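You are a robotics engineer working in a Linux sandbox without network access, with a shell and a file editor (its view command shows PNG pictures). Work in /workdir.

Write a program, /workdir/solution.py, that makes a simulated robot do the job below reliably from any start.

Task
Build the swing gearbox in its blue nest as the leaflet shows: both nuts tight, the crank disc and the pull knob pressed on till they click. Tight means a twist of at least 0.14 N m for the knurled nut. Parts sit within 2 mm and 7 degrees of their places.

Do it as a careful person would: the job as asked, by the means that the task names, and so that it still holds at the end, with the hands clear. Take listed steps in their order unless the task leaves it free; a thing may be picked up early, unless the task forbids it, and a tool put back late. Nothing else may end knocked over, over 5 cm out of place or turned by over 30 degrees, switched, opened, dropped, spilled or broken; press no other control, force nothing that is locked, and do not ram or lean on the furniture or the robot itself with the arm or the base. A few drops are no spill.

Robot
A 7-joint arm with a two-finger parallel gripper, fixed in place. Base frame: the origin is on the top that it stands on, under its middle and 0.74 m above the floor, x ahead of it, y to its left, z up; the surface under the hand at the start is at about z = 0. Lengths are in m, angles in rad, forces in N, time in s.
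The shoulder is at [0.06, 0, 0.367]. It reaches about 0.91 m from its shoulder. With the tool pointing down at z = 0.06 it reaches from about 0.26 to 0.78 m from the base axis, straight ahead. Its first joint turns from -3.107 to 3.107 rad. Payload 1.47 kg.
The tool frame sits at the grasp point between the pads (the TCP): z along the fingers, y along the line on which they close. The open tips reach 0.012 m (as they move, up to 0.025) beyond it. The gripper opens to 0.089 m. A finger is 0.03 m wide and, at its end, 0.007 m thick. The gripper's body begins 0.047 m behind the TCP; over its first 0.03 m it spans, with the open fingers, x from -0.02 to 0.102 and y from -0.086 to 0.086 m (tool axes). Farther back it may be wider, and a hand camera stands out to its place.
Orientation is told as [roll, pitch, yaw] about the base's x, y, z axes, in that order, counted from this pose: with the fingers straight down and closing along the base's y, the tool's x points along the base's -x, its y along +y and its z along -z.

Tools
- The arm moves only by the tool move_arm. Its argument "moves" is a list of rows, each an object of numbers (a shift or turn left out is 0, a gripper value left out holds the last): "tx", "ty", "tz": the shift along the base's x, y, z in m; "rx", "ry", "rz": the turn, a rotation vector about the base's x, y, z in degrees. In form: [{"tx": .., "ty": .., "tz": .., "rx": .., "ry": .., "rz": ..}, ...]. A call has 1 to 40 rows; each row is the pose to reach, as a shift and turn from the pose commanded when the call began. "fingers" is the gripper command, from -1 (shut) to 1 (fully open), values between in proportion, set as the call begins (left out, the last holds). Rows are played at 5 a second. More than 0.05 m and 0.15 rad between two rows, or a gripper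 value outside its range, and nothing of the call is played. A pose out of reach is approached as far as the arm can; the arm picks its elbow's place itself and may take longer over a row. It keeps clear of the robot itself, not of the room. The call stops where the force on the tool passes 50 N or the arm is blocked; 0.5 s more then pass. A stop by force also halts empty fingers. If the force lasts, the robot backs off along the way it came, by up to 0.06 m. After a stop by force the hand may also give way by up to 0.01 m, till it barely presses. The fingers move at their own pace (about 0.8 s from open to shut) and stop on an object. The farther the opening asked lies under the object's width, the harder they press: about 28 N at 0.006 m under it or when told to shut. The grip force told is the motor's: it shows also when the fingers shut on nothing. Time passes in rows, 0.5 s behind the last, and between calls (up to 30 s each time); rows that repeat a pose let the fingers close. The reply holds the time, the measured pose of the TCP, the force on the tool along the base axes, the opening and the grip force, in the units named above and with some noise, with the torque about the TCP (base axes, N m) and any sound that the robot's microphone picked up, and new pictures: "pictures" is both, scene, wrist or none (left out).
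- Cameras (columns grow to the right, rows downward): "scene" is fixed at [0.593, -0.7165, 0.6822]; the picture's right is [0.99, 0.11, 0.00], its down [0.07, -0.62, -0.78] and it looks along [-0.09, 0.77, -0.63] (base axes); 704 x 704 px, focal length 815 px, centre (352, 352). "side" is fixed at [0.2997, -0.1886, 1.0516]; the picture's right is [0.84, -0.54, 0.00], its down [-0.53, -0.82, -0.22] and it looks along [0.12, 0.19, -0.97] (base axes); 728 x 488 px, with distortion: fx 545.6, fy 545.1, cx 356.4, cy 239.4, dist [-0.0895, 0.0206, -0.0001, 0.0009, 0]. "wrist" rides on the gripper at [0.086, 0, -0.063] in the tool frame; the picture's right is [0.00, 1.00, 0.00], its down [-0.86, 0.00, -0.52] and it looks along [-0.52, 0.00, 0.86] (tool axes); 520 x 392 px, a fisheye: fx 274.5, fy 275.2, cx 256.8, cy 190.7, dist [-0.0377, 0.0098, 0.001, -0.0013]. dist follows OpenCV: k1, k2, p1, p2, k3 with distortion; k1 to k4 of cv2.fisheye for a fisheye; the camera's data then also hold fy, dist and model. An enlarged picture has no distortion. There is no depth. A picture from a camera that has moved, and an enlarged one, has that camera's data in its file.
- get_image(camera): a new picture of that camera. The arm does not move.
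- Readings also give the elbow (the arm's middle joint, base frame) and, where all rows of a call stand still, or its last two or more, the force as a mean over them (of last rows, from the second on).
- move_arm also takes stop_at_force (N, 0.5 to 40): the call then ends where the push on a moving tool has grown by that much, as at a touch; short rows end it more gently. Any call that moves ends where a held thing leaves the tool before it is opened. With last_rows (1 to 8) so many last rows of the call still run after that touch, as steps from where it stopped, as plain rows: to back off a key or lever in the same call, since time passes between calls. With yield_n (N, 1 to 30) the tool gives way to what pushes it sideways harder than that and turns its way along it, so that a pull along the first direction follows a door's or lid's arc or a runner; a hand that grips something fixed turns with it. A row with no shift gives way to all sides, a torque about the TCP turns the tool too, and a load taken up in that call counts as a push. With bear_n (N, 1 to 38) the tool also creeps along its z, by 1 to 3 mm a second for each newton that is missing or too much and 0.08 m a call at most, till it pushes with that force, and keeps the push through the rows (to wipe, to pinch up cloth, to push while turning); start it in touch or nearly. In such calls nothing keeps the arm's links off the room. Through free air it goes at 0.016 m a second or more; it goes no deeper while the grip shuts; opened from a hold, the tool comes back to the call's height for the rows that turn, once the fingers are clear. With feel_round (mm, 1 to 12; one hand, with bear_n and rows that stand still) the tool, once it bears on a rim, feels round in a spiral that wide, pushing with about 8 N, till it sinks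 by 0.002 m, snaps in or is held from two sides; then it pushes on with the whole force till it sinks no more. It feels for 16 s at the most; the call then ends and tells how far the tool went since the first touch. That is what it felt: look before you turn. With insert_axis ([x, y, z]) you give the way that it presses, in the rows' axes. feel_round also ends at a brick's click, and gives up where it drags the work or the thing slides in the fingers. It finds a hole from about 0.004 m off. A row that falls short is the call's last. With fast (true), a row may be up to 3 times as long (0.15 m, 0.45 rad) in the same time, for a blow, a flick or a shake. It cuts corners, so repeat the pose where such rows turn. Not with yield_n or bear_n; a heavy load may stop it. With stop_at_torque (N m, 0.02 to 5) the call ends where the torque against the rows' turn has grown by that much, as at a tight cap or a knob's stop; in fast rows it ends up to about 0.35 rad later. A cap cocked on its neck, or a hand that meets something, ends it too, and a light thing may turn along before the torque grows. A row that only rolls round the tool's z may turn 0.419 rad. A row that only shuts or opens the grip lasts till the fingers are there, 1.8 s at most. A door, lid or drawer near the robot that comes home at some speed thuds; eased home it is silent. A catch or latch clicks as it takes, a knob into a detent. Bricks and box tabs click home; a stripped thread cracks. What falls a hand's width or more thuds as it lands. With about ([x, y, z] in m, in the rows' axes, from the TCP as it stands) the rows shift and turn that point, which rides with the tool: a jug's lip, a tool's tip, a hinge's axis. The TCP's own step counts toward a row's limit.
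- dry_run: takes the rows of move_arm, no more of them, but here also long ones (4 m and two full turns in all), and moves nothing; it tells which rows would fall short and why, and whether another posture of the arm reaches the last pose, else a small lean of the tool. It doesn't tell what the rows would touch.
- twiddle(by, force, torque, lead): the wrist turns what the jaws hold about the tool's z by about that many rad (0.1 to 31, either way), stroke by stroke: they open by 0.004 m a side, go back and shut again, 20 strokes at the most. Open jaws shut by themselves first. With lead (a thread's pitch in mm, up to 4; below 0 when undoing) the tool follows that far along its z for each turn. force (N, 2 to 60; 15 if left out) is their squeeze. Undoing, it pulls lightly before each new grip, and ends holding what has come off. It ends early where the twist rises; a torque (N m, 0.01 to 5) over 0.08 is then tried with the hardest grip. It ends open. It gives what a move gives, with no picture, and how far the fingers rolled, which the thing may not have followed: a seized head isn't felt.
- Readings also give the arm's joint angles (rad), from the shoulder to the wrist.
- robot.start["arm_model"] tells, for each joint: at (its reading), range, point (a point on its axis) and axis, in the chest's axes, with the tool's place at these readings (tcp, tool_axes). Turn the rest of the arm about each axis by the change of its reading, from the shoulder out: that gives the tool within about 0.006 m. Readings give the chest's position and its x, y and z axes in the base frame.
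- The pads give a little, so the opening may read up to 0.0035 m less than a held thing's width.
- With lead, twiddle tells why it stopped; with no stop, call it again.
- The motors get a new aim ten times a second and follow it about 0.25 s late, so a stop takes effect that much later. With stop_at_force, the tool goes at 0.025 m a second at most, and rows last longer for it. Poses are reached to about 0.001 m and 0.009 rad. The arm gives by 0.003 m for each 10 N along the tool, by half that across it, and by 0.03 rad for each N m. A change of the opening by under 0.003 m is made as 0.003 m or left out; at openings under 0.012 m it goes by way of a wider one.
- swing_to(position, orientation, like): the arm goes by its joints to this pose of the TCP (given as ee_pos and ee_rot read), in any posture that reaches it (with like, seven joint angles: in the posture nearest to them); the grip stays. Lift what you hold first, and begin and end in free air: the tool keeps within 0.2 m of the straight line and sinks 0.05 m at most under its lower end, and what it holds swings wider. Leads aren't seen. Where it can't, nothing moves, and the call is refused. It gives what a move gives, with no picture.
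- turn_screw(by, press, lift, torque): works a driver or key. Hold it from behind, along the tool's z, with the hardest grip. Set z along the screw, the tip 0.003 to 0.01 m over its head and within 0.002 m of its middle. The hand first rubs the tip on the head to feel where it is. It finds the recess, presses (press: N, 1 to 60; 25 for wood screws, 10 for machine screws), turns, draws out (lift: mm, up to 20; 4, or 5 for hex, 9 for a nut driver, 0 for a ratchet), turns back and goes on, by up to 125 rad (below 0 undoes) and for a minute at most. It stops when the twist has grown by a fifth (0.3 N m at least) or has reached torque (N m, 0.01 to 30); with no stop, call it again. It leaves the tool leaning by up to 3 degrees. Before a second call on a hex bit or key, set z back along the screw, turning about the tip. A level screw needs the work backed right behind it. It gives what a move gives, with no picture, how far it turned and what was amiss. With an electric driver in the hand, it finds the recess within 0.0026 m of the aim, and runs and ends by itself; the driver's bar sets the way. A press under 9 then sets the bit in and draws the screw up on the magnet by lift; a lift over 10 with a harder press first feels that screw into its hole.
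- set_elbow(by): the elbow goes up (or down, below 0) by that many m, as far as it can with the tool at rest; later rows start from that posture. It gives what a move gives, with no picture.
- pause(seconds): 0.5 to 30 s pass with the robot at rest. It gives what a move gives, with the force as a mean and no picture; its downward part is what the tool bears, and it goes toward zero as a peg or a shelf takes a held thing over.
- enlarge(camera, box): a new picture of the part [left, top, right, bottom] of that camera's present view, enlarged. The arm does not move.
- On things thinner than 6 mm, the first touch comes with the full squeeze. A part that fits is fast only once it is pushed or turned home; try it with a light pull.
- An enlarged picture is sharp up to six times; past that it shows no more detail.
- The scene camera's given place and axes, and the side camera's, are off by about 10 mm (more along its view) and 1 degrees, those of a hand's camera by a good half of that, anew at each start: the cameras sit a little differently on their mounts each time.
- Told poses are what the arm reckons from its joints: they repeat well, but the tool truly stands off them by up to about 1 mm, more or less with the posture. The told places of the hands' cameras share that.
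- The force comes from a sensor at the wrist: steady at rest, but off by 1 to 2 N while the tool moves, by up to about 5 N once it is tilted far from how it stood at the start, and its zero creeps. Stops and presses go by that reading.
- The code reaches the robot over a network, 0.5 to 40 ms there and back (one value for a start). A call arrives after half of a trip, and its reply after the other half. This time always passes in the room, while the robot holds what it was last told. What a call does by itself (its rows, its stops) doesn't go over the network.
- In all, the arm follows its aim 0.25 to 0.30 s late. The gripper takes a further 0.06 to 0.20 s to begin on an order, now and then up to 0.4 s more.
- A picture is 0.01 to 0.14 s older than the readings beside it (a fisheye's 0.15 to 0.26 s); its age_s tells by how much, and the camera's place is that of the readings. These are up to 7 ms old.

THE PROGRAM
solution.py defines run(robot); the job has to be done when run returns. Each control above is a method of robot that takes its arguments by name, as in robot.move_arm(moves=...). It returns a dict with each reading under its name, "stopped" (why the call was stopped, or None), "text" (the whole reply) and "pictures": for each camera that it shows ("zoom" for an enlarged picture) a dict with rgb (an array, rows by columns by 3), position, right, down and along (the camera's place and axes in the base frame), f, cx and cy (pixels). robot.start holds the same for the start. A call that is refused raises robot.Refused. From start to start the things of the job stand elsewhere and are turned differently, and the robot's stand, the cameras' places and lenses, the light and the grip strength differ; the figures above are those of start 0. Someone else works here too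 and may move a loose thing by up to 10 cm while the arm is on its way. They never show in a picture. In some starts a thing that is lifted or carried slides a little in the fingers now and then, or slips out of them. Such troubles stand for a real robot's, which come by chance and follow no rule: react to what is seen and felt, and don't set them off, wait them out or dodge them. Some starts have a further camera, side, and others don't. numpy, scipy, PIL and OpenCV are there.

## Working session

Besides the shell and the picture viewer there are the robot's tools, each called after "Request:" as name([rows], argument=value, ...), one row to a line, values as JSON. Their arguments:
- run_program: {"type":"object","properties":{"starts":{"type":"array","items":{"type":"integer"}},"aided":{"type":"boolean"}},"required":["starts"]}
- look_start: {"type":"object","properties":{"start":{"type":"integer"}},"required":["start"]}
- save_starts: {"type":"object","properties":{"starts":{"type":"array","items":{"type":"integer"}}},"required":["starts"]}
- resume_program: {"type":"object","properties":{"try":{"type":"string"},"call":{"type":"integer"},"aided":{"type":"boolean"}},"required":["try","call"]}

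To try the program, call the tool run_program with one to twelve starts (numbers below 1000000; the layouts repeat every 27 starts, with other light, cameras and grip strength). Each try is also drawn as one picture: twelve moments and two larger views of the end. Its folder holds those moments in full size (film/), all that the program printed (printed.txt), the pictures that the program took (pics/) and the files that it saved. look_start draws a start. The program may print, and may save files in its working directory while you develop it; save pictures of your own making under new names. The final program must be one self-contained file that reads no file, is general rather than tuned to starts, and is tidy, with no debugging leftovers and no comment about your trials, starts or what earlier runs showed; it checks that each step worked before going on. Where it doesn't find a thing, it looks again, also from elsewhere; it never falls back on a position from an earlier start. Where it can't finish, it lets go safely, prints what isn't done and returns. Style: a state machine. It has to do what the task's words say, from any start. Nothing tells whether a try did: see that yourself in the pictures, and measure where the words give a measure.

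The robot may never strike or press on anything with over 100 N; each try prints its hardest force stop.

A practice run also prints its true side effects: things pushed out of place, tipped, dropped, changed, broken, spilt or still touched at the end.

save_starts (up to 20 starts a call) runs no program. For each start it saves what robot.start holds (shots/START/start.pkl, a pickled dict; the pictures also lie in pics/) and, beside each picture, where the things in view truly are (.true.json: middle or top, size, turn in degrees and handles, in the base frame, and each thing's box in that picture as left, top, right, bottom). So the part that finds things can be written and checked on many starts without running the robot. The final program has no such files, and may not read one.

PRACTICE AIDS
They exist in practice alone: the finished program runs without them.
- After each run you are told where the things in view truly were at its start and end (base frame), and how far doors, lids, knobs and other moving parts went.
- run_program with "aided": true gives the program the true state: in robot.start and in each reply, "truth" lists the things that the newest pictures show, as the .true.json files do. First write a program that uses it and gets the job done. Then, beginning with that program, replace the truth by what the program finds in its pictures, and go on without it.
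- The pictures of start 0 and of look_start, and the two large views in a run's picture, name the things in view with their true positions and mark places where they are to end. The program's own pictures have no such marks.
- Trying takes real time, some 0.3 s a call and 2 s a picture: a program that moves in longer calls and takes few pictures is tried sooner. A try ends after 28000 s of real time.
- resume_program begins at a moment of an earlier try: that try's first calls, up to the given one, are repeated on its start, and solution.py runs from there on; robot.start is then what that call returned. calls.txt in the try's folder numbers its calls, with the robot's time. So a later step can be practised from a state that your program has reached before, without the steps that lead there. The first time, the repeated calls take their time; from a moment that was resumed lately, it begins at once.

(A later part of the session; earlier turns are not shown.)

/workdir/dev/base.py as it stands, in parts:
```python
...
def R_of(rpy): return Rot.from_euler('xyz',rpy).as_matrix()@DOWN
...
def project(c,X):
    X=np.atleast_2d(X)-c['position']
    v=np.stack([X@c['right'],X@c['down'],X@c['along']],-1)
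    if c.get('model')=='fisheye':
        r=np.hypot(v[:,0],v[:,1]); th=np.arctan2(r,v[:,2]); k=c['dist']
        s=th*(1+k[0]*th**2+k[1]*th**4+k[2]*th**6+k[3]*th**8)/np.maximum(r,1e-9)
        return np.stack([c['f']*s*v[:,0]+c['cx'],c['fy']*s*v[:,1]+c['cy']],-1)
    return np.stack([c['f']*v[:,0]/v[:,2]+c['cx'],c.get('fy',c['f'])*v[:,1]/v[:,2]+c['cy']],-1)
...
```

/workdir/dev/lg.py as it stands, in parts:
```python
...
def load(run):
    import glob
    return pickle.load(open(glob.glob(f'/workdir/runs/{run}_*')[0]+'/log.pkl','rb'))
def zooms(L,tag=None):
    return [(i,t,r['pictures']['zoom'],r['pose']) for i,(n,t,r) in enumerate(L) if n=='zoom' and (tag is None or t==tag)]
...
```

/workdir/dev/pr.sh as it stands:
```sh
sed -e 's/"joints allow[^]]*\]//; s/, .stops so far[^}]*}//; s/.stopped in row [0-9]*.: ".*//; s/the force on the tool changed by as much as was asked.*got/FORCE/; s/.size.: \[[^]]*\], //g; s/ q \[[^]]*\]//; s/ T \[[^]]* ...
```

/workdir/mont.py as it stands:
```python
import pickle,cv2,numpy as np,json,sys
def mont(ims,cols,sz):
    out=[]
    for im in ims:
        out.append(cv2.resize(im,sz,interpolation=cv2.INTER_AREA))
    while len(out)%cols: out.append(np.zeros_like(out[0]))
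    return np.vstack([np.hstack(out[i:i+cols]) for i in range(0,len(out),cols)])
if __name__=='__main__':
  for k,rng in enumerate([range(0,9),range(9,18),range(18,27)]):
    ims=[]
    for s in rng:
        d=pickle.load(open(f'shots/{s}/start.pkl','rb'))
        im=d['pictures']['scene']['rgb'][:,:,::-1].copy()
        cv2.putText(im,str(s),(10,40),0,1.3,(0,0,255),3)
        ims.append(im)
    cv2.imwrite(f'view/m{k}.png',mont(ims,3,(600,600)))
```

Request:
run_program(starts=[0], aided=true)

```text
start 0: the program ran to its end; ended at 509 s after 205 calls; force stops 0; side effects: none; picture: runs/009_start0/film.png
truly, at the start (base frame, m): crank gear middle [0.134, 0.306, 0.017], turned 113.0 degrees; idler gear middle [0.558, 0.048, 0.01], turned -163.0 degrees; worm gear middle [0.378, 0.227, 0.018], turned -152.0 degrees; steel worm middle [0.496, -0.132, 0.004], turned 13.0 degrees; gearbox cover middle [0.619, -0.117, 0.014], turned 134.0 degrees; knurled nut middle [0.6, -0.188, 0.006], turned 2.0 degrees; knurled nut middle [0.758, -0.168, 0.006], turned 60.0 degrees; crank disc middle [0.452, -0.078, 0.009], turned -66.0 degrees; pull knob middle [0.516, -0.295, 0.01], turned -53.0 degrees
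truly, at the end (base frame, m): crank gear middle [0.464, 0.014, 0.031], turned 47.0 degrees; idler gear middle [0.444, 0.03, 0.024], turned -161.0 degrees; worm gear middle [0.423, 0.046, 0.032], turned -177.0 degrees; steel worm middle [0.409, 0.057, 0.028], turned 141.0 degrees; gearbox cover middle [0.444, 0.03, 0.027], turned -39.0 degrees; knurled nut middle [0.423, 0.019, 0.045], turned -14.0 degrees; knurled nut middle [0.492, 0.016, 0.045], turned 44.0 degrees; crank disc middle [0.469, 0.014, 0.053], turned -71.0 degrees; pull knob middle [0.423, 0.046, 0.052], turned -47.0 degrees; gearbox plate middle [0.444, 0.03, 0.028], turned -39.0 degrees; gearbox leaflet middle [0.584, 0.261, 0.133], turned -34.0 degrees
1.5 p [0.4643, 0.013, 0.0726] rot [0.0, 0.003, 0.054] err [0.4 0.  0.1] F [-3.8, 0.2, 12.2] T [0.03, 0.14, 0.0] o 0.0245 27.9 q [0.679, 0.443, -0.559, 2.44, 0.635, 0.394, 2.655] None {'mean force': [-3.78, 0.17, 11.9], "joints allow a turn about the tool's z of": [0.698, -6.283]}
   >> ['mean force: [-3.78, 0.17, 11.9]', 'ft_torque: [0.03, 0.14, 0.0]', 'opening: 0.0245', 'gripper_force: 27.9']
BOTTOM 0.04611366798854241
{'name': 'crank disc', 'centre': [0.466, 0.013, 0.056], 'size': [0.025, 0.025, 0.018], 'yaw': -66.0, 'tilt': 1, 'foot_top_z': [0.047, 0.065]}
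197 {'bear_n': 20} t 503.7 p [0.4664, 0.0137, 0.0677] rot [0.0, -0.004, 0.056] err [ 2.1  0.7 -4.9] F [-2.0, -0.3, 16.2] T [0.02, 0.03, 0.01] o 0.0245 28.3 q [0.661, 0.461, -0.534, 2.433, 0.66, 0.377, 2.635] None {'mean force': [-3.41, -0.22, 16.13], "joints allow a turn about the tool's z of": [0.698, -6.283]}
   >> ['mean force: [-3.41, -0.22, 16.13]', 'ft_torque: [0.02, 0.03, 0.01]', 'opening: 0.0245', 'gripper_force: 28.3']
BOTTOM 0.04121366798854241
{'name': 'crank disc', 'centre': [0.468, 0.014, 0.053], 'size': [0.025, 0.025, 0.018], 'yaw': -69.0, 'tilt': 28, 'foot_top_z': [0.038, 0.069]}
199 {'bear_n': 30} t 505.9 p [0.4672, 0.0135, 0.064] rot [0.002, -0.004, 0.052] err [ 0.8 -0.2 -3.7] F [-6.6, 0.5, 31.4] T [0.03, 0.18, -0.01] o 0.024 28.2 q [0.648, 0.473, -0.518, 2.426, 0.679, 0.372, 2.621] None {'mean force': [-5.5, 0.36, 27.63], "joints allow a turn about the tool's z of": [0.698, -6.283]}
   >> ['mean force: [-5.5, 0.36, 27.63]', 'ft_torque: [0.03, 0.18, -0.01]', 'opening: 0.024', 'gripper_force: 28.2']
BOTTOM 0.037513667988542415
{'name': 'crank disc', 'centre': [0.469, 0.014, 0.053], 'size': [0.025, 0.025, 0.018], 'yaw': -72.0, 'tilt': 33, 'foot_top_z': [0.037, 0.069]}
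202 {'fingers': -0.2808988764044943} t 508.1 p [0.4674, 0.0136, 0.0644] rot [0.002, -0.004, 0.052] err [0.2 0.1 0.4] F [-0.1, 0.0, 1.2] T [-0.01, -0.01, 0.0] o 0.032 0.1 q [0.649, 0.471, -0.522, 2.426, 0.677, 0.372, 2.623] None {'mean force': [-0.07, 0.03, 1.14], "joints allow a turn about the tool's z of": [0.698, -6.283]}
203 {} t 509.3 p [0.4631, 0.0136, 0.0979] rot [-0.007, 0.0, 0.054] err [ -4.1   0.1 -12.1] F [0.2, 0.0, 1.0] T [-0.01, 0.04, -0.01] o 0.032 0.0 q [0.768, 0.363, -0.661, 2.468, 0.527, 0.436, 2.74] None {"joints allow a turn about the tool's z of": [0.698, -6.283]}
{'name': 'crank disc', 'centre': [0.469, 0.014, 0.053], 'size': [0.025, 0.025, 0.018], 'yaw': -71.0, 'tilt': 34, 'foot_top_z': [0.036, 0.07]}
```

```bash
cd /workdir; bash dev/pr.sh 009 330 | grep -v "^[0-9]* {} .*F \[-*0\.[0-9], -*0\.[0-9], -*0\.[0-9]\]" > /tmp/o.txt; grep -n -E "ABOVE|feel" /tmp/o.txt | cut -c1-150 | head -20; n=$(grep -n "knurled nut" /tmp/o.txt | head -1 | cut -d: -f1); tail -n +$n /tmp/o.txt | head -84 | sed "s/'name': //; s/'foot_top_z/'ft/; s/'gripper_force[^']*'//; s/rot .*err/err/"
```

```text
9:ABOVE SEAT -7.227680928734159e-05
19:ABOVE SEAT -0.00011628466913365942
29:ABOVE SEAT 0.013083715330866344
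30:56 {'bear_n': 8, 'feel_round': 3} t 66.7 p [0.4427, 0.0286, 0.0495] rot [-0.007, -0.014, 0.916] err [ -0.2  -1.5 -13.6] F [-0.7, 0.5, 1.0] o 0.012 
46:ABOVE SEAT -0.000516284669133657
56:ABOVE SEAT 0.013986153833038403
57:76 {'bear_n': 8, 'feel_round': 3} t 92.0 p [0.4222, 0.0464, 0.0587] rot [0.0, -0.002, 0.88] err [ -1.    0.  -14.7] F [0.0, 0.0, 1.1] o 0.0088 28.0
73:ABOVE SEAT -0.0007138461669616014
83:ABOVE SEAT 0.0006684173515066408
{'knurled nut', 'centre': [0.6, -0.188, 0.006], 'yaw': 2.0, 'tilt': 0, 'ft': [0.0, 0.012]}
104 {'stop_at_force': 4} t 125.5 p [0.5992, -0.1879, 0.0301] err [-0.8  0.1  0. ] F [0.0, 0.2, 0.6] o 0.0293 0.1  {}
105 {'fingers': -1} t 127.2 p [0.5992, -0.1879, 0.0302] err [-0.8  0.1  0.1] F [-0.2, 0.2, 0.9] o 0.0155 28.0  {'mean force': [-0.13, 0.19, 0.7], }
{'knurled nut', 'centre': [0.599, -0.187, 0.066], 'yaw': 0.0, 'tilt': 0, 'ft': [0.06, 0.073]}
{'knurled nut', 'centre': [0.422, 0.02, 0.062], 'yaw': 0.0, 'tilt': 0, 'ft': [0.056, 0.068]}
114 {'stop_at_force': 3} t 133.5 p [0.4226, 0.0187, 0.0718] err [-0.  -0.4  1.7] F [-0.2, -0.1, 0.7] o 0.0155 28.1 stopped in row 5: FORCE {, 
NUT BOTTOM 0.04170424558220581
115 twiddle t 194.0 p [0.4227, 0.019, 0.0705] err [0. 0. 0.] F [-0.2, -0.3, 0.2] o 0.0248 0.1  {'mean force': [-0.24, -0.13, 0.26], 'fingers rolled': 17.279, 'strokes': 7}
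   >> ['mean force: [-0.24, -0.13, 0.26]', 'ft_torque: [0.04, -0.02, 0.0]', 'opening: 0.0248', , 'fingers rolled: 17.279', 'strokes: 7']
NUT BOTTOM 0.0404042455822058
{'knurled nut', 'centre': [0.423, 0.019, 0.048], 'yaw': 90.0, 'tilt': 0, 'ft': [0.042, 0.054]}
118 twiddle t 253.2 p [0.4218, 0.0185, 0.0692] err [0. 0. 0.] F [-0.3, -0.1, 0.9] o 0.0248 0.1  {'mean force': [-0.18, 0.07, 0.87], 'fingers rolled': 15.708, 'strokes': 6}
   >> ['mean force: [-0.18, 0.07, 0.87]', 'ft_torque: [0.02, -0.04, 0.0]', 'opening: 0.0248', , 'fingers rolled: 15.708', 'strokes: 6']
NUT BOTTOM 0.03910424558220581
{'knurled nut', 'centre': [0.422, 0.019, 0.046], 'yaw': -91.0, 'tilt': 0, 'ft': [0.04, 0.052]}
121 twiddle t 287.5 p [0.4222, 0.0196, 0.0689] err [0. 0. 0.] F [-0.5, -0.2, 0.9] o 0.0253 0.1 the twist at the wrist rose to the torque asked for {'mean force': [-0.33, -0.25, 0.9], 'fingers rolled': 4.73, 'strokes': 4}
   >> ['mean force: [-0.33, -0.25, 0.9]', 'ft_torque: [0.03, -0.07, 0.0]', 'opening: 0.0253', , 'fingers rolled: 4.73', 'strokes: 4', 'stopped: the twist at the wrist rose to the torque asked for']
NUT BOTTOM 0.03880424558220581
{'knurled nut', 'centre': [0.422, 0.019, 0.045], 'yaw': -13.0, 'tilt': 0, 'ft': [0.039, 0.051]}
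126 {'fingers': -0.348314606741573} t 292.2 p [0.7577, -0.1689, 0.1] err [-0.3 -0.9  0. ] F [-0.3, 0.0, 0.7] o 0.0293 0.1  {}
{'knurled nut', 'centre': [0.758, -0.168, 0.006], 'yaw': 60.0, 'tilt': 0, 'ft': [0.0, 0.012]}
128 {} t 293.4 p [0.7578, -0.1683, 0.051] err [-0.2 -0.3  0.9] F [-0.7, -0.3, 1.1] o 0.0293 0.1  {}
129 {'stop_at_force': 4} t 295.0 p [0.7574, -0.1682, 0.0302] err [-0.6 -0.2  0.1] F [-0.2, 0.1, 0.6] o 0.0293 0.1  {}
130 {'fingers': -1} t 296.8 p [0.7577, -0.1681, 0.0298] err [-0.3 -0.1 -0.3] F [-0.4, -0.2, 1.0] o 0.0168 28.0  {'mean force': [-0.43, -0.11, 0.97], }
131 {} t 297.9 p [0.7584, -0.1685, 0.0902] err [ 0.4 -0.5  0.1] F [-0.5, -0.2, 1.2] o 0.0168 10.0  {}
{'knurled nut', 'centre': [0.759, -0.168, 0.067], 'yaw': 60.0, 'tilt': 0, 'ft': [0.061, 0.073]}
{'knurled nut', 'centre': [0.491, 0.014, 0.06], 'yaw': 60.0, 'tilt': 0, 'ft': [0.054, 0.066]}
139 {'stop_at_force': 3} t 303.2 p [0.4911, 0.0145, 0.0745] err [-0.4 -0.7  4.4] F [-0.3, -0.1, -1.1] o 0.0168 28.1 stopped in row 5: FORCE {, 
NUT BOTTOM 0.044404245582205806
140 twiddle t 363.4 p [0.4919, 0.0149, 0.0733] err [0. 0. 0.] F [-0.3, 0.0, 1.0] o 0.0255 0.1  {'mean force': [-0.44, 0.15, 1.02], 'fingers rolled': 17.279, 'strokes': 7}
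   >> ['mean force: [-0.44, 0.15, 1.02]', 'ft_torque: [-0.01, -0.04, 0.0]', 'opening: 0.0255', , 'fingers rolled: 17.279', 'strokes: 7']
NUT BOTTOM 0.043204245582205814
{'knurled nut', 'centre': [0.492, 0.015, 0.048], 'yaw': 146.0, 'tilt': 0, 'ft': [0.042, 0.054]}
143 twiddle t 423.3 p [0.4917, 0.0154, 0.0721] err [0. 0. 0.] F [-0.1, 0.0, 1.2] o 0.0248 0.0  {'mean force': [-0.08, -0.06, 1.12], 'fingers rolled': 15.708, 'strokes': 6}
   >> ['mean force: [-0.08, -0.06, 1.12]', 'ft_torque: [0.0, -0.01, -0.01]', 'opening: 0.0248', , 'fingers rolled: 15.708', 'strokes: 6']
NUT BOTTOM 0.04200424558220581
{'knurled nut', 'centre': [0.492, 0.016, 0.046], 'yaw': -44.0, 'tilt': 0, 'ft': [0.04, 0.052]}
146 twiddle t 457.7 p [0.4912, 0.0158, 0.0723] err [0. 0. 0.] F [-0.2, 0.0, 1.0] o 0.0253 0.1 the twist at the wrist rose to the torque asked for {'mean force': [-0.09, -0.03, 0.99], 'fingers rolled': 4.712, 'strokes': 4}
   >> ['mean force: [-0.09, -0.03, 0.99]', 'ft_torque: [-0.01, -0.03, -0.01]', 'opening: 0.0253', , 'fingers rolled: 4.712', 'strokes: 4', 'stopped: the twist at the wrist rose to the torque asked for']
NUT BOTTOM 0.04220424558220581
{'knurled nut', 'centre': [0.492, 0.015, 0.045], 'yaw': 44.0, 'tilt': 0, 'ft': [0.039, 0.051]}
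151 {'fingers': -0.3033707865168539} t 462.0 p [0.5154, -0.2951, 0.1002] err [-0.6 -0.1  0.2] F [-0.1, 0.0, 1.0] o 0.0312 0.1  {}
{'pull knob', 'centre': [0.516, -0.295, 0.01], 'yaw': -53.0, 'tilt': 0, 'ft': [0.0, 0.02]}
153 {} t 463.0 p [0.5154, -0.2947, 0.0543] err [-0.6  0.3  0.2] F [-0.3, -0.3, 1.0] o 0.0312 0.1  {}
154 {'stop_at_force': 4} t 464.3 p [0.5153, -0.295, 0.0338] err [-0.7  0.  -0.3] F [-0.2, -0.2, 1.0] o 0.0312 0.2  {}
155 {'fingers': -1} t 466.1 p [0.5154, -0.295, 0.0338] err [-0.6  0.  -0.3] F [-0.1, -0.3, 1.1] o 0.0187 27.8  {'mean force': [-0.24, -0.24, 0.99], }
{'pull knob', 'centre': [0.516, -0.295, 0.071], 'yaw': -53.0, 'tilt': 0, 'ft': [0.061, 0.081]}
{'pull knob', 'centre': [0.422, 0.046, 0.067], 'yaw': -53.0, 'tilt': 0, 'ft': [0.057, 0.077]}
164 {'stop_at_force': 3} t 472.5 p [0.4234, 0.0465, 0.0826] err [ 0.6  0.1 10.5] F [-0.3, -0.2, 1.8] o 0.0187 28.0 stopped in row 6: FORCE {, 
   >> ['ft_torque: [0.0, -0.02, 0.0]', 'opening: 0.0187', , "stopped in row 6: FORCE"]
BOTTOM 0.04850430012991453
165 {'bear_n': 6} t 474.7 p [0.4232, 0.0468, 0.0771] err [-0.2  0.3 -5.5] F [-1.7, -0.7, 7.1] o 0.0187 27.4  {'mean force': [-0.6, -0.27, 3.19], }
   >> ['mean force: [-0.6, -0.27, 3.19]', 'ft_torque: [0.0, 0.01, -0.01]', 'opening: 0.0187', ]
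BOTTOM 0.043004300129914526
{'pull knob', 'centre': [0.423, 0.046, 0.053], 'yaw': -53.0, 'tilt': 0, 'ft': [0.043, 0.063]}
167 {'bear_n': 12} t 476.8 p [0.4235, 0.0467, 0.0769] err [ 0.3 -0.1 -0.2] F [-2.4, -0.9, 11.9] o 0.0187 28.3  {'mean force': [-2.41, -0.73, 11.61], }
   >> ['mean force: [-2.41, -0.73, 11.61]', 'ft_torque: [0.0, 0.06, -0.01]', 'opening: 0.0187', ]
BOTTOM 0.04280430012991452
{'pull knob', 'centre': [0.424, 0.046, 0.053], 'yaw': -53.0, 'tilt': 0, 'ft': [0.043, 0.063]}
169 {'bear_n': 20} t 479.0 p [0.4242, 0.0467, 0.0768] err [ 0.7  0.  -0.1] F [-5.1, -0.8, 18.3] o 0.0187 28.1  {'mean force': [-5.12, -0.89, 19.26], }
   >> ['mean force: [-5.12, -0.89, 19.26]', 'ft_torque: [-0.03, 0.08, -0.01]', 'opening: 0.0187', ]
BOTTOM 0.04270430012991452
{'pull knob', 'centre': [0.424, 0.046, 0.053], 'yaw': -53.0, 'tilt': 0, 'ft': [0.043, 0.063]}
171 {'bear_n': 30} t 481.2 p [0.4242, 0.0465, 0.07] err [ 0.  -0.2 -6.8] F [-6.6, -0.9, 26.9] o 0.0185 27.8  {'mean force': [-6.46, -0.69, 25.64], , 'heard': 'snap'}
   >> ['mean force: [-6.46, -0.69, 25.64]', 'ft_torque: [-0.01, 0.14, -0.04]', 'opening: 0.0185', , 'heard: snap']
BOTTOM 0.03590430012991453
{'pull knob', 'centre': [0.424, 0.046, 0.052], 'yaw': -47.0, 'tilt': 1, 'ft': [0.042, 0.062]}
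174 {'fingers': -0.4157303370786517} t 483.1 p [0.4237, 0.0464, 0.0701] err [-0.5 -0.1  0.1] F [-0.1, -0.1, 0.9] o 0.026 0.0  {'mean force': [-0.27, -0.06, 1.26], }
{'pull knob', 'centre': [0.423, 0.046, 0.052], 'yaw': -47.0, 'tilt': 0, 'ft': [0.042, 0.062]}
179 {'fingers': -0.16853932584269649} t 487.8 p [0.4504, -0.0776, 0.0901] err [-1.6  0.4 -9.9] F [-0.2, 0.1, 1.1] o 0.0372 0.1  {}
{'crank disc', 'centre': [0.452, -0.078, 0.009], 'yaw': -66.0, 'tilt': 0, 'ft': [0.0, 0.018]}
181 {} t 488.8 p [0.4503, -0.0777, 0.0366] err [-1.7  0.3 -9.9] F [-0.1, -0.1, 1.2] o 0.0372 0.0  {}
182 {'stop_at_force': 4} t 490.2 p [0.45, -0.0775, 0.0248] err [-2.   0.5 -1.7] F [-0.9, 0.5, 2.9] o 0.0367 0.1 stopped in row 1: FORCE {, 
183 {'fingers': -1} t 491.9 p [0.4501, -0.0779, 0.0255] err [ 0.1 -0.4  0.7] F [-0.2, -1.6, 3.7] o 0.0245 27.6  {'mean force': [-0.36, -1.35, 3.04], }
{'crank disc', 'centre': [0.451, -0.077, 0.068], 'yaw': -66.0, 'tilt': 0, 'ft': [0.059, 0.077]}
{'crank disc', 'centre': [0.465, 0.013, 0.067], 'yaw': -66.0, 'tilt': 0, 'ft': [0.058, 0.076]}
192 {'stop_at_force': 3} t 497.2 p [0.4635, 0.0129, 0.0726] err [ 0.3 -0.7  8.1] F [0.1, -0.1, 0.9] o 0.0245 27.8 stopped in row 6: FORCE {, 
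   >> ['ft_torque: [0.02, 0.02, -0.01]', 'opening: 0.0245', , "stopped in row 6: FORCE"]
BOTTOM 0.04611366798854241
193 {'bear_n': 6} t 499.3 p [0.4639, 0.013, 0.0725] err [ 0.4  0.1 -0.1] F [-2.0, 0.0, 6.9] o 0.0245 28.3  {'mean force': [-1.68, 0.05, 5.95], }
   >> ['mean force: [-1.68, 0.05, 5.95]', 'ft_torque: [0.03, 0.09, -0.01]', 'opening: 0.0245', ]
BOTTOM 0.04601366798854241
{'crank disc', 'centre': [0.465, 0.013, 0.056], 'yaw': -66.0, 'tilt': 0, 'ft': [0.047, 0.065]}
195 {'bear_n': 12} t 501.5 p [0.4643, 0.013, 0.0726] err [0.4 0.  0.1] F [-3.8, 0.2, 12.2] o 0.0245 27.9  {'mean force': [-3.78, 0.17, 11.9], }
```

```bash
cd /workdir; python3 - <<'E'
from dev.lg import *
L=load('009'); Z=zooms(L)
print([(i,t) for i,t,_,_ in Z])
for i in (179,203): print({k:v for k,v in L[i][2].items() if k not in('text','chest axes','chest position','pictures','truth')})
H=[z for z in Z if z[1].startswith('hover') and z[1]!='hover plate']
HP=[z for z in Z if z[1]=='hover plate']
cv2.imwrite('view/a.png',mont([bgr(z[2]) for z in H[:6]+H[7:]+HP[:1]+HP[2:3]+HP[4:6]],4,(440,440)))
E
```

```text
[(11, 'held steel worm'), (15, 'hover plate'), (16, 'hover steel worm'), (21, 'after steel worm'), (30, 'held crank gear'), (34, 'hover plate'), (35, 'hover crank gear'), (40, 'after crank gear'), (49, 'held idler gear'), (53, 'hover plate'), (54, 'hover idler gear'), (60, 'after idler gear'), (69, 'held worm gear'), (73, 'hover plate'), (74, 'hover worm gear'), (80, 'after worm gear'), (89, 'held gearbox cover'), (93, 'hover plate'), (94, 'hover gearbox cover'), (99, 'after gearbox cover'), (108, 'held knurled nut'), (112, 'hover plate'), (113, 'hover nut'), (117, 'tw'), (120, 'tw'), (123, 'tw'), (133, 'held knurled nut'), (137, 'hover plate'), (138, 'hover nut'), (142, 'tw'), (145, 'tw'), (148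, 'tw'), (158, 'held pull knob'), (162, 'hover plate'), (163, 'hover pull knob'), (173, 'pressed pull knob'), (177, 'after pull knob'), (186, 'held crank disc'), (190, 'hover plate'), (191, 'hover crank disc'), (201, 'pressed crank disc'), (205, 'after crank disc')]
{'stopped': None, 'clock': 487.8, 'ee_pos': [0.4504, -0.0776, 0.0901], 'ee_rot': [0.007, 0.005, 0.056], 'wrist_force': [-0.2, 0.1, 1.1], 'ft_torque': [-0.02, -0.02, 0.0], 'opening': 0.0372, 'gripper_force': 0.1, 'joint angles': [0.52, 0.377, -0.641, 2.475, 0.576, 0.428, 2.464], 'elbow': [0.203, 0.0459, 0.6239], "joints allow a turn about the tool's z of": [0.873, -6.283]}
{'stopped': None, 'clock': 509.3, 'ee_pos': [0.4631, 0.0136, 0.0979], 'ee_rot': [-0.007, 0.0, 0.054], 'wrist_force': [0.2, 0.0, 1.0], 'ft_torque': [-0.01, 0.04, -0.01], 'opening': 0.032, 'gripper_force': 0.0, 'joint angles': [0.768, 0.363, -0.661, 2.468, 0.527, 0.436, 2.74], 'elbow': [0.185, 0.0761, 0.626], "joints allow a turn about the tool's z of": [0.698, -6.283]}
```

View /workdir/view/a.png

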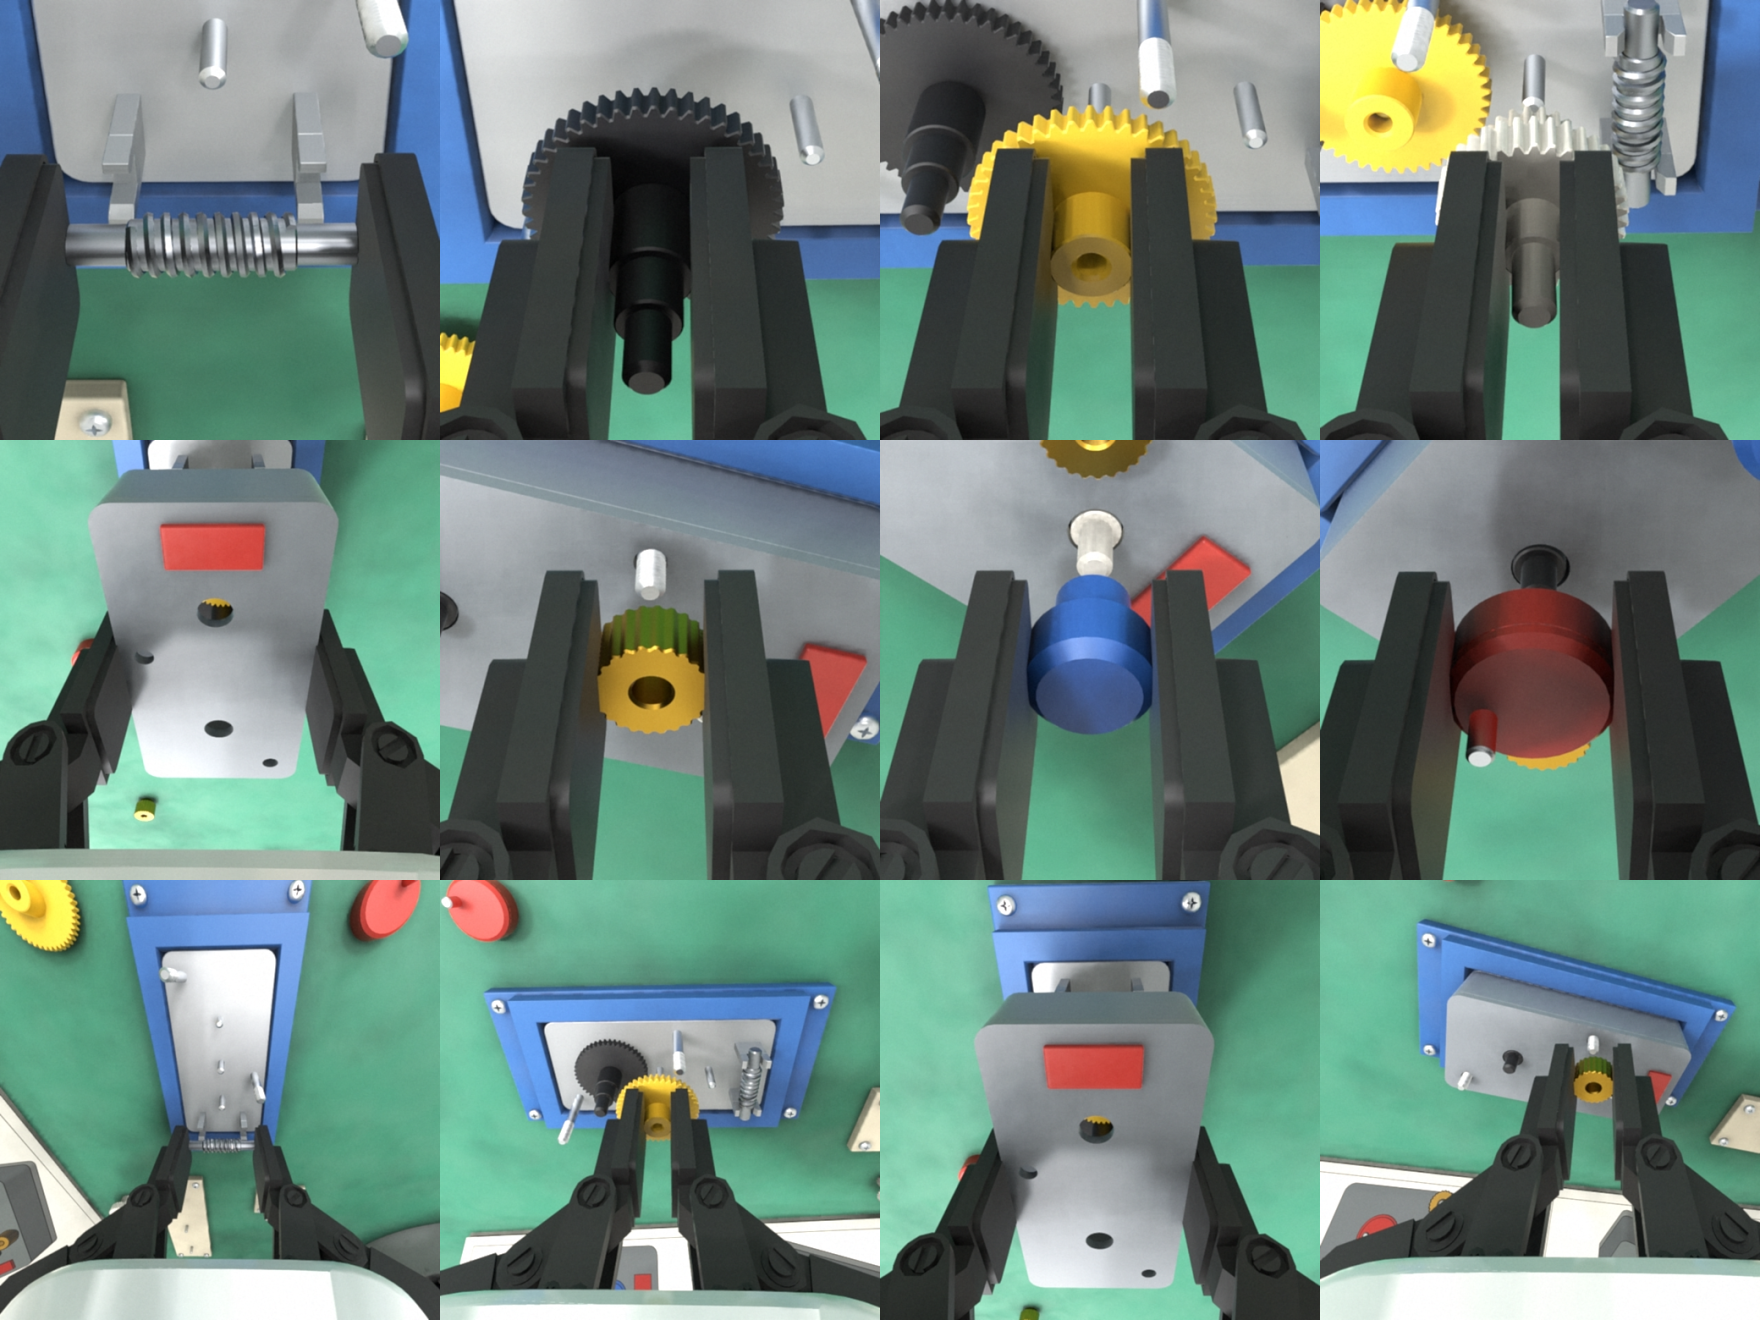

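```bash
cd /workdir; cat > dev/colstat.py <<'E'
import pickle,json,cv2,numpy as np
from dev.base import *
np.set_printoptions(precision=2,suppress=True,linewidth=170)
def logc(rgb):
    l=np.log(rgb.astype(np.float32)+6); return np.stack([l[...,0]-l[...,1],l[...,2]-l[...,1],l[...,1]],-1)
S={}
for s in range(40):
    d=pickle.load(open(f'shots/{s}/start.pkl','rb'))
    for c in ('scene','side','wrist'):
        P=d['pictures'][c]; L=logc(cv2.GaussianBlur(P['rgb'],(0,0),0.7))
        g=(L[...,0]<-0.25)&(L[...,1]<0.0)&(L[...,2]>3.5)
        m=np.median(L[g],0); 
        S.setdefault('mat '+c,[]).append(m)
        S.setdefault('matspread',[]).append(np.percentile(np.abs(L[g]-m),95,axis=0))
        if c!='scene': continue
        for t in json.load(open(f'shots/{s}/pics/000_{c}.true.json'))['things']:
            b=t['box']; n=t['name']
            if n in('gearbox leaflet',): continue
            x,y=(b[0]+b[2])//2,(b[1]+b[3])//2; r=max(1,min(b[2]-b[0],b[3]-b[1])//4)
            p=L[y-r:y+r+1,x-r:x+r+1].reshape(-1,3)
            if len(p): S.setdefault(n,[]).append(np.median(p,0)-m)
for k,v in S.items():
    v=np.array(v); print(f'{k:15s}',len(v),*[np.percentile(v[:,i],[2,20,50,80,98]) for i in range(3)])
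E
python3 -m dev.colstat
python3 - <<'E'
import pickle,cv2,numpy as np
from dev.base import *
from mont import mont
ims=[]
for s in (7,10,14,3,18,24):
    d=pickle.load(open(f'shots/{s}/start.pkl','rb')); c=d['pictures']['scene']; im=c['rgb'][:,:,::-1].copy()
    for x in np.arange(-0.2,0.21,0.05):
        for y in np.arange(-0.2,0.26,0.05):
            u=project(c,[x,y,0.1])[0]; cv2.circle(im,tuple(int(v) for v in u),3 if abs(x)<1e-6 or abs(y)<1e-6 else 1,(0,0,255),-1)
    p=np.array(d['ee_pos']);R=R_of(d['ee_rot'])
    for x in np.arange(-0.1,0.11,0.025):
        for z in np.arange(-0.4,0.03,0.025):
            u=project(c,p+R@[x,0,z])[0]; cv2.circle(im,tuple(int(v) for v in u),2 if abs(x)<1e-6 or abs(z/0.1-round(z/0.1))<1e-6 else 1,(255,0,255),-1)
    ims.append(im)
cv2.imwrite('view/a.png',mont(ims,3,(640,640)))
E
```

```text
Traceback (most recent call last):
  File "/workdir/dev/colstat.py", line 17, in <module>
    b=t['box']; n=t['name']
      ~^^^^^^^
KeyError: 'box'
```

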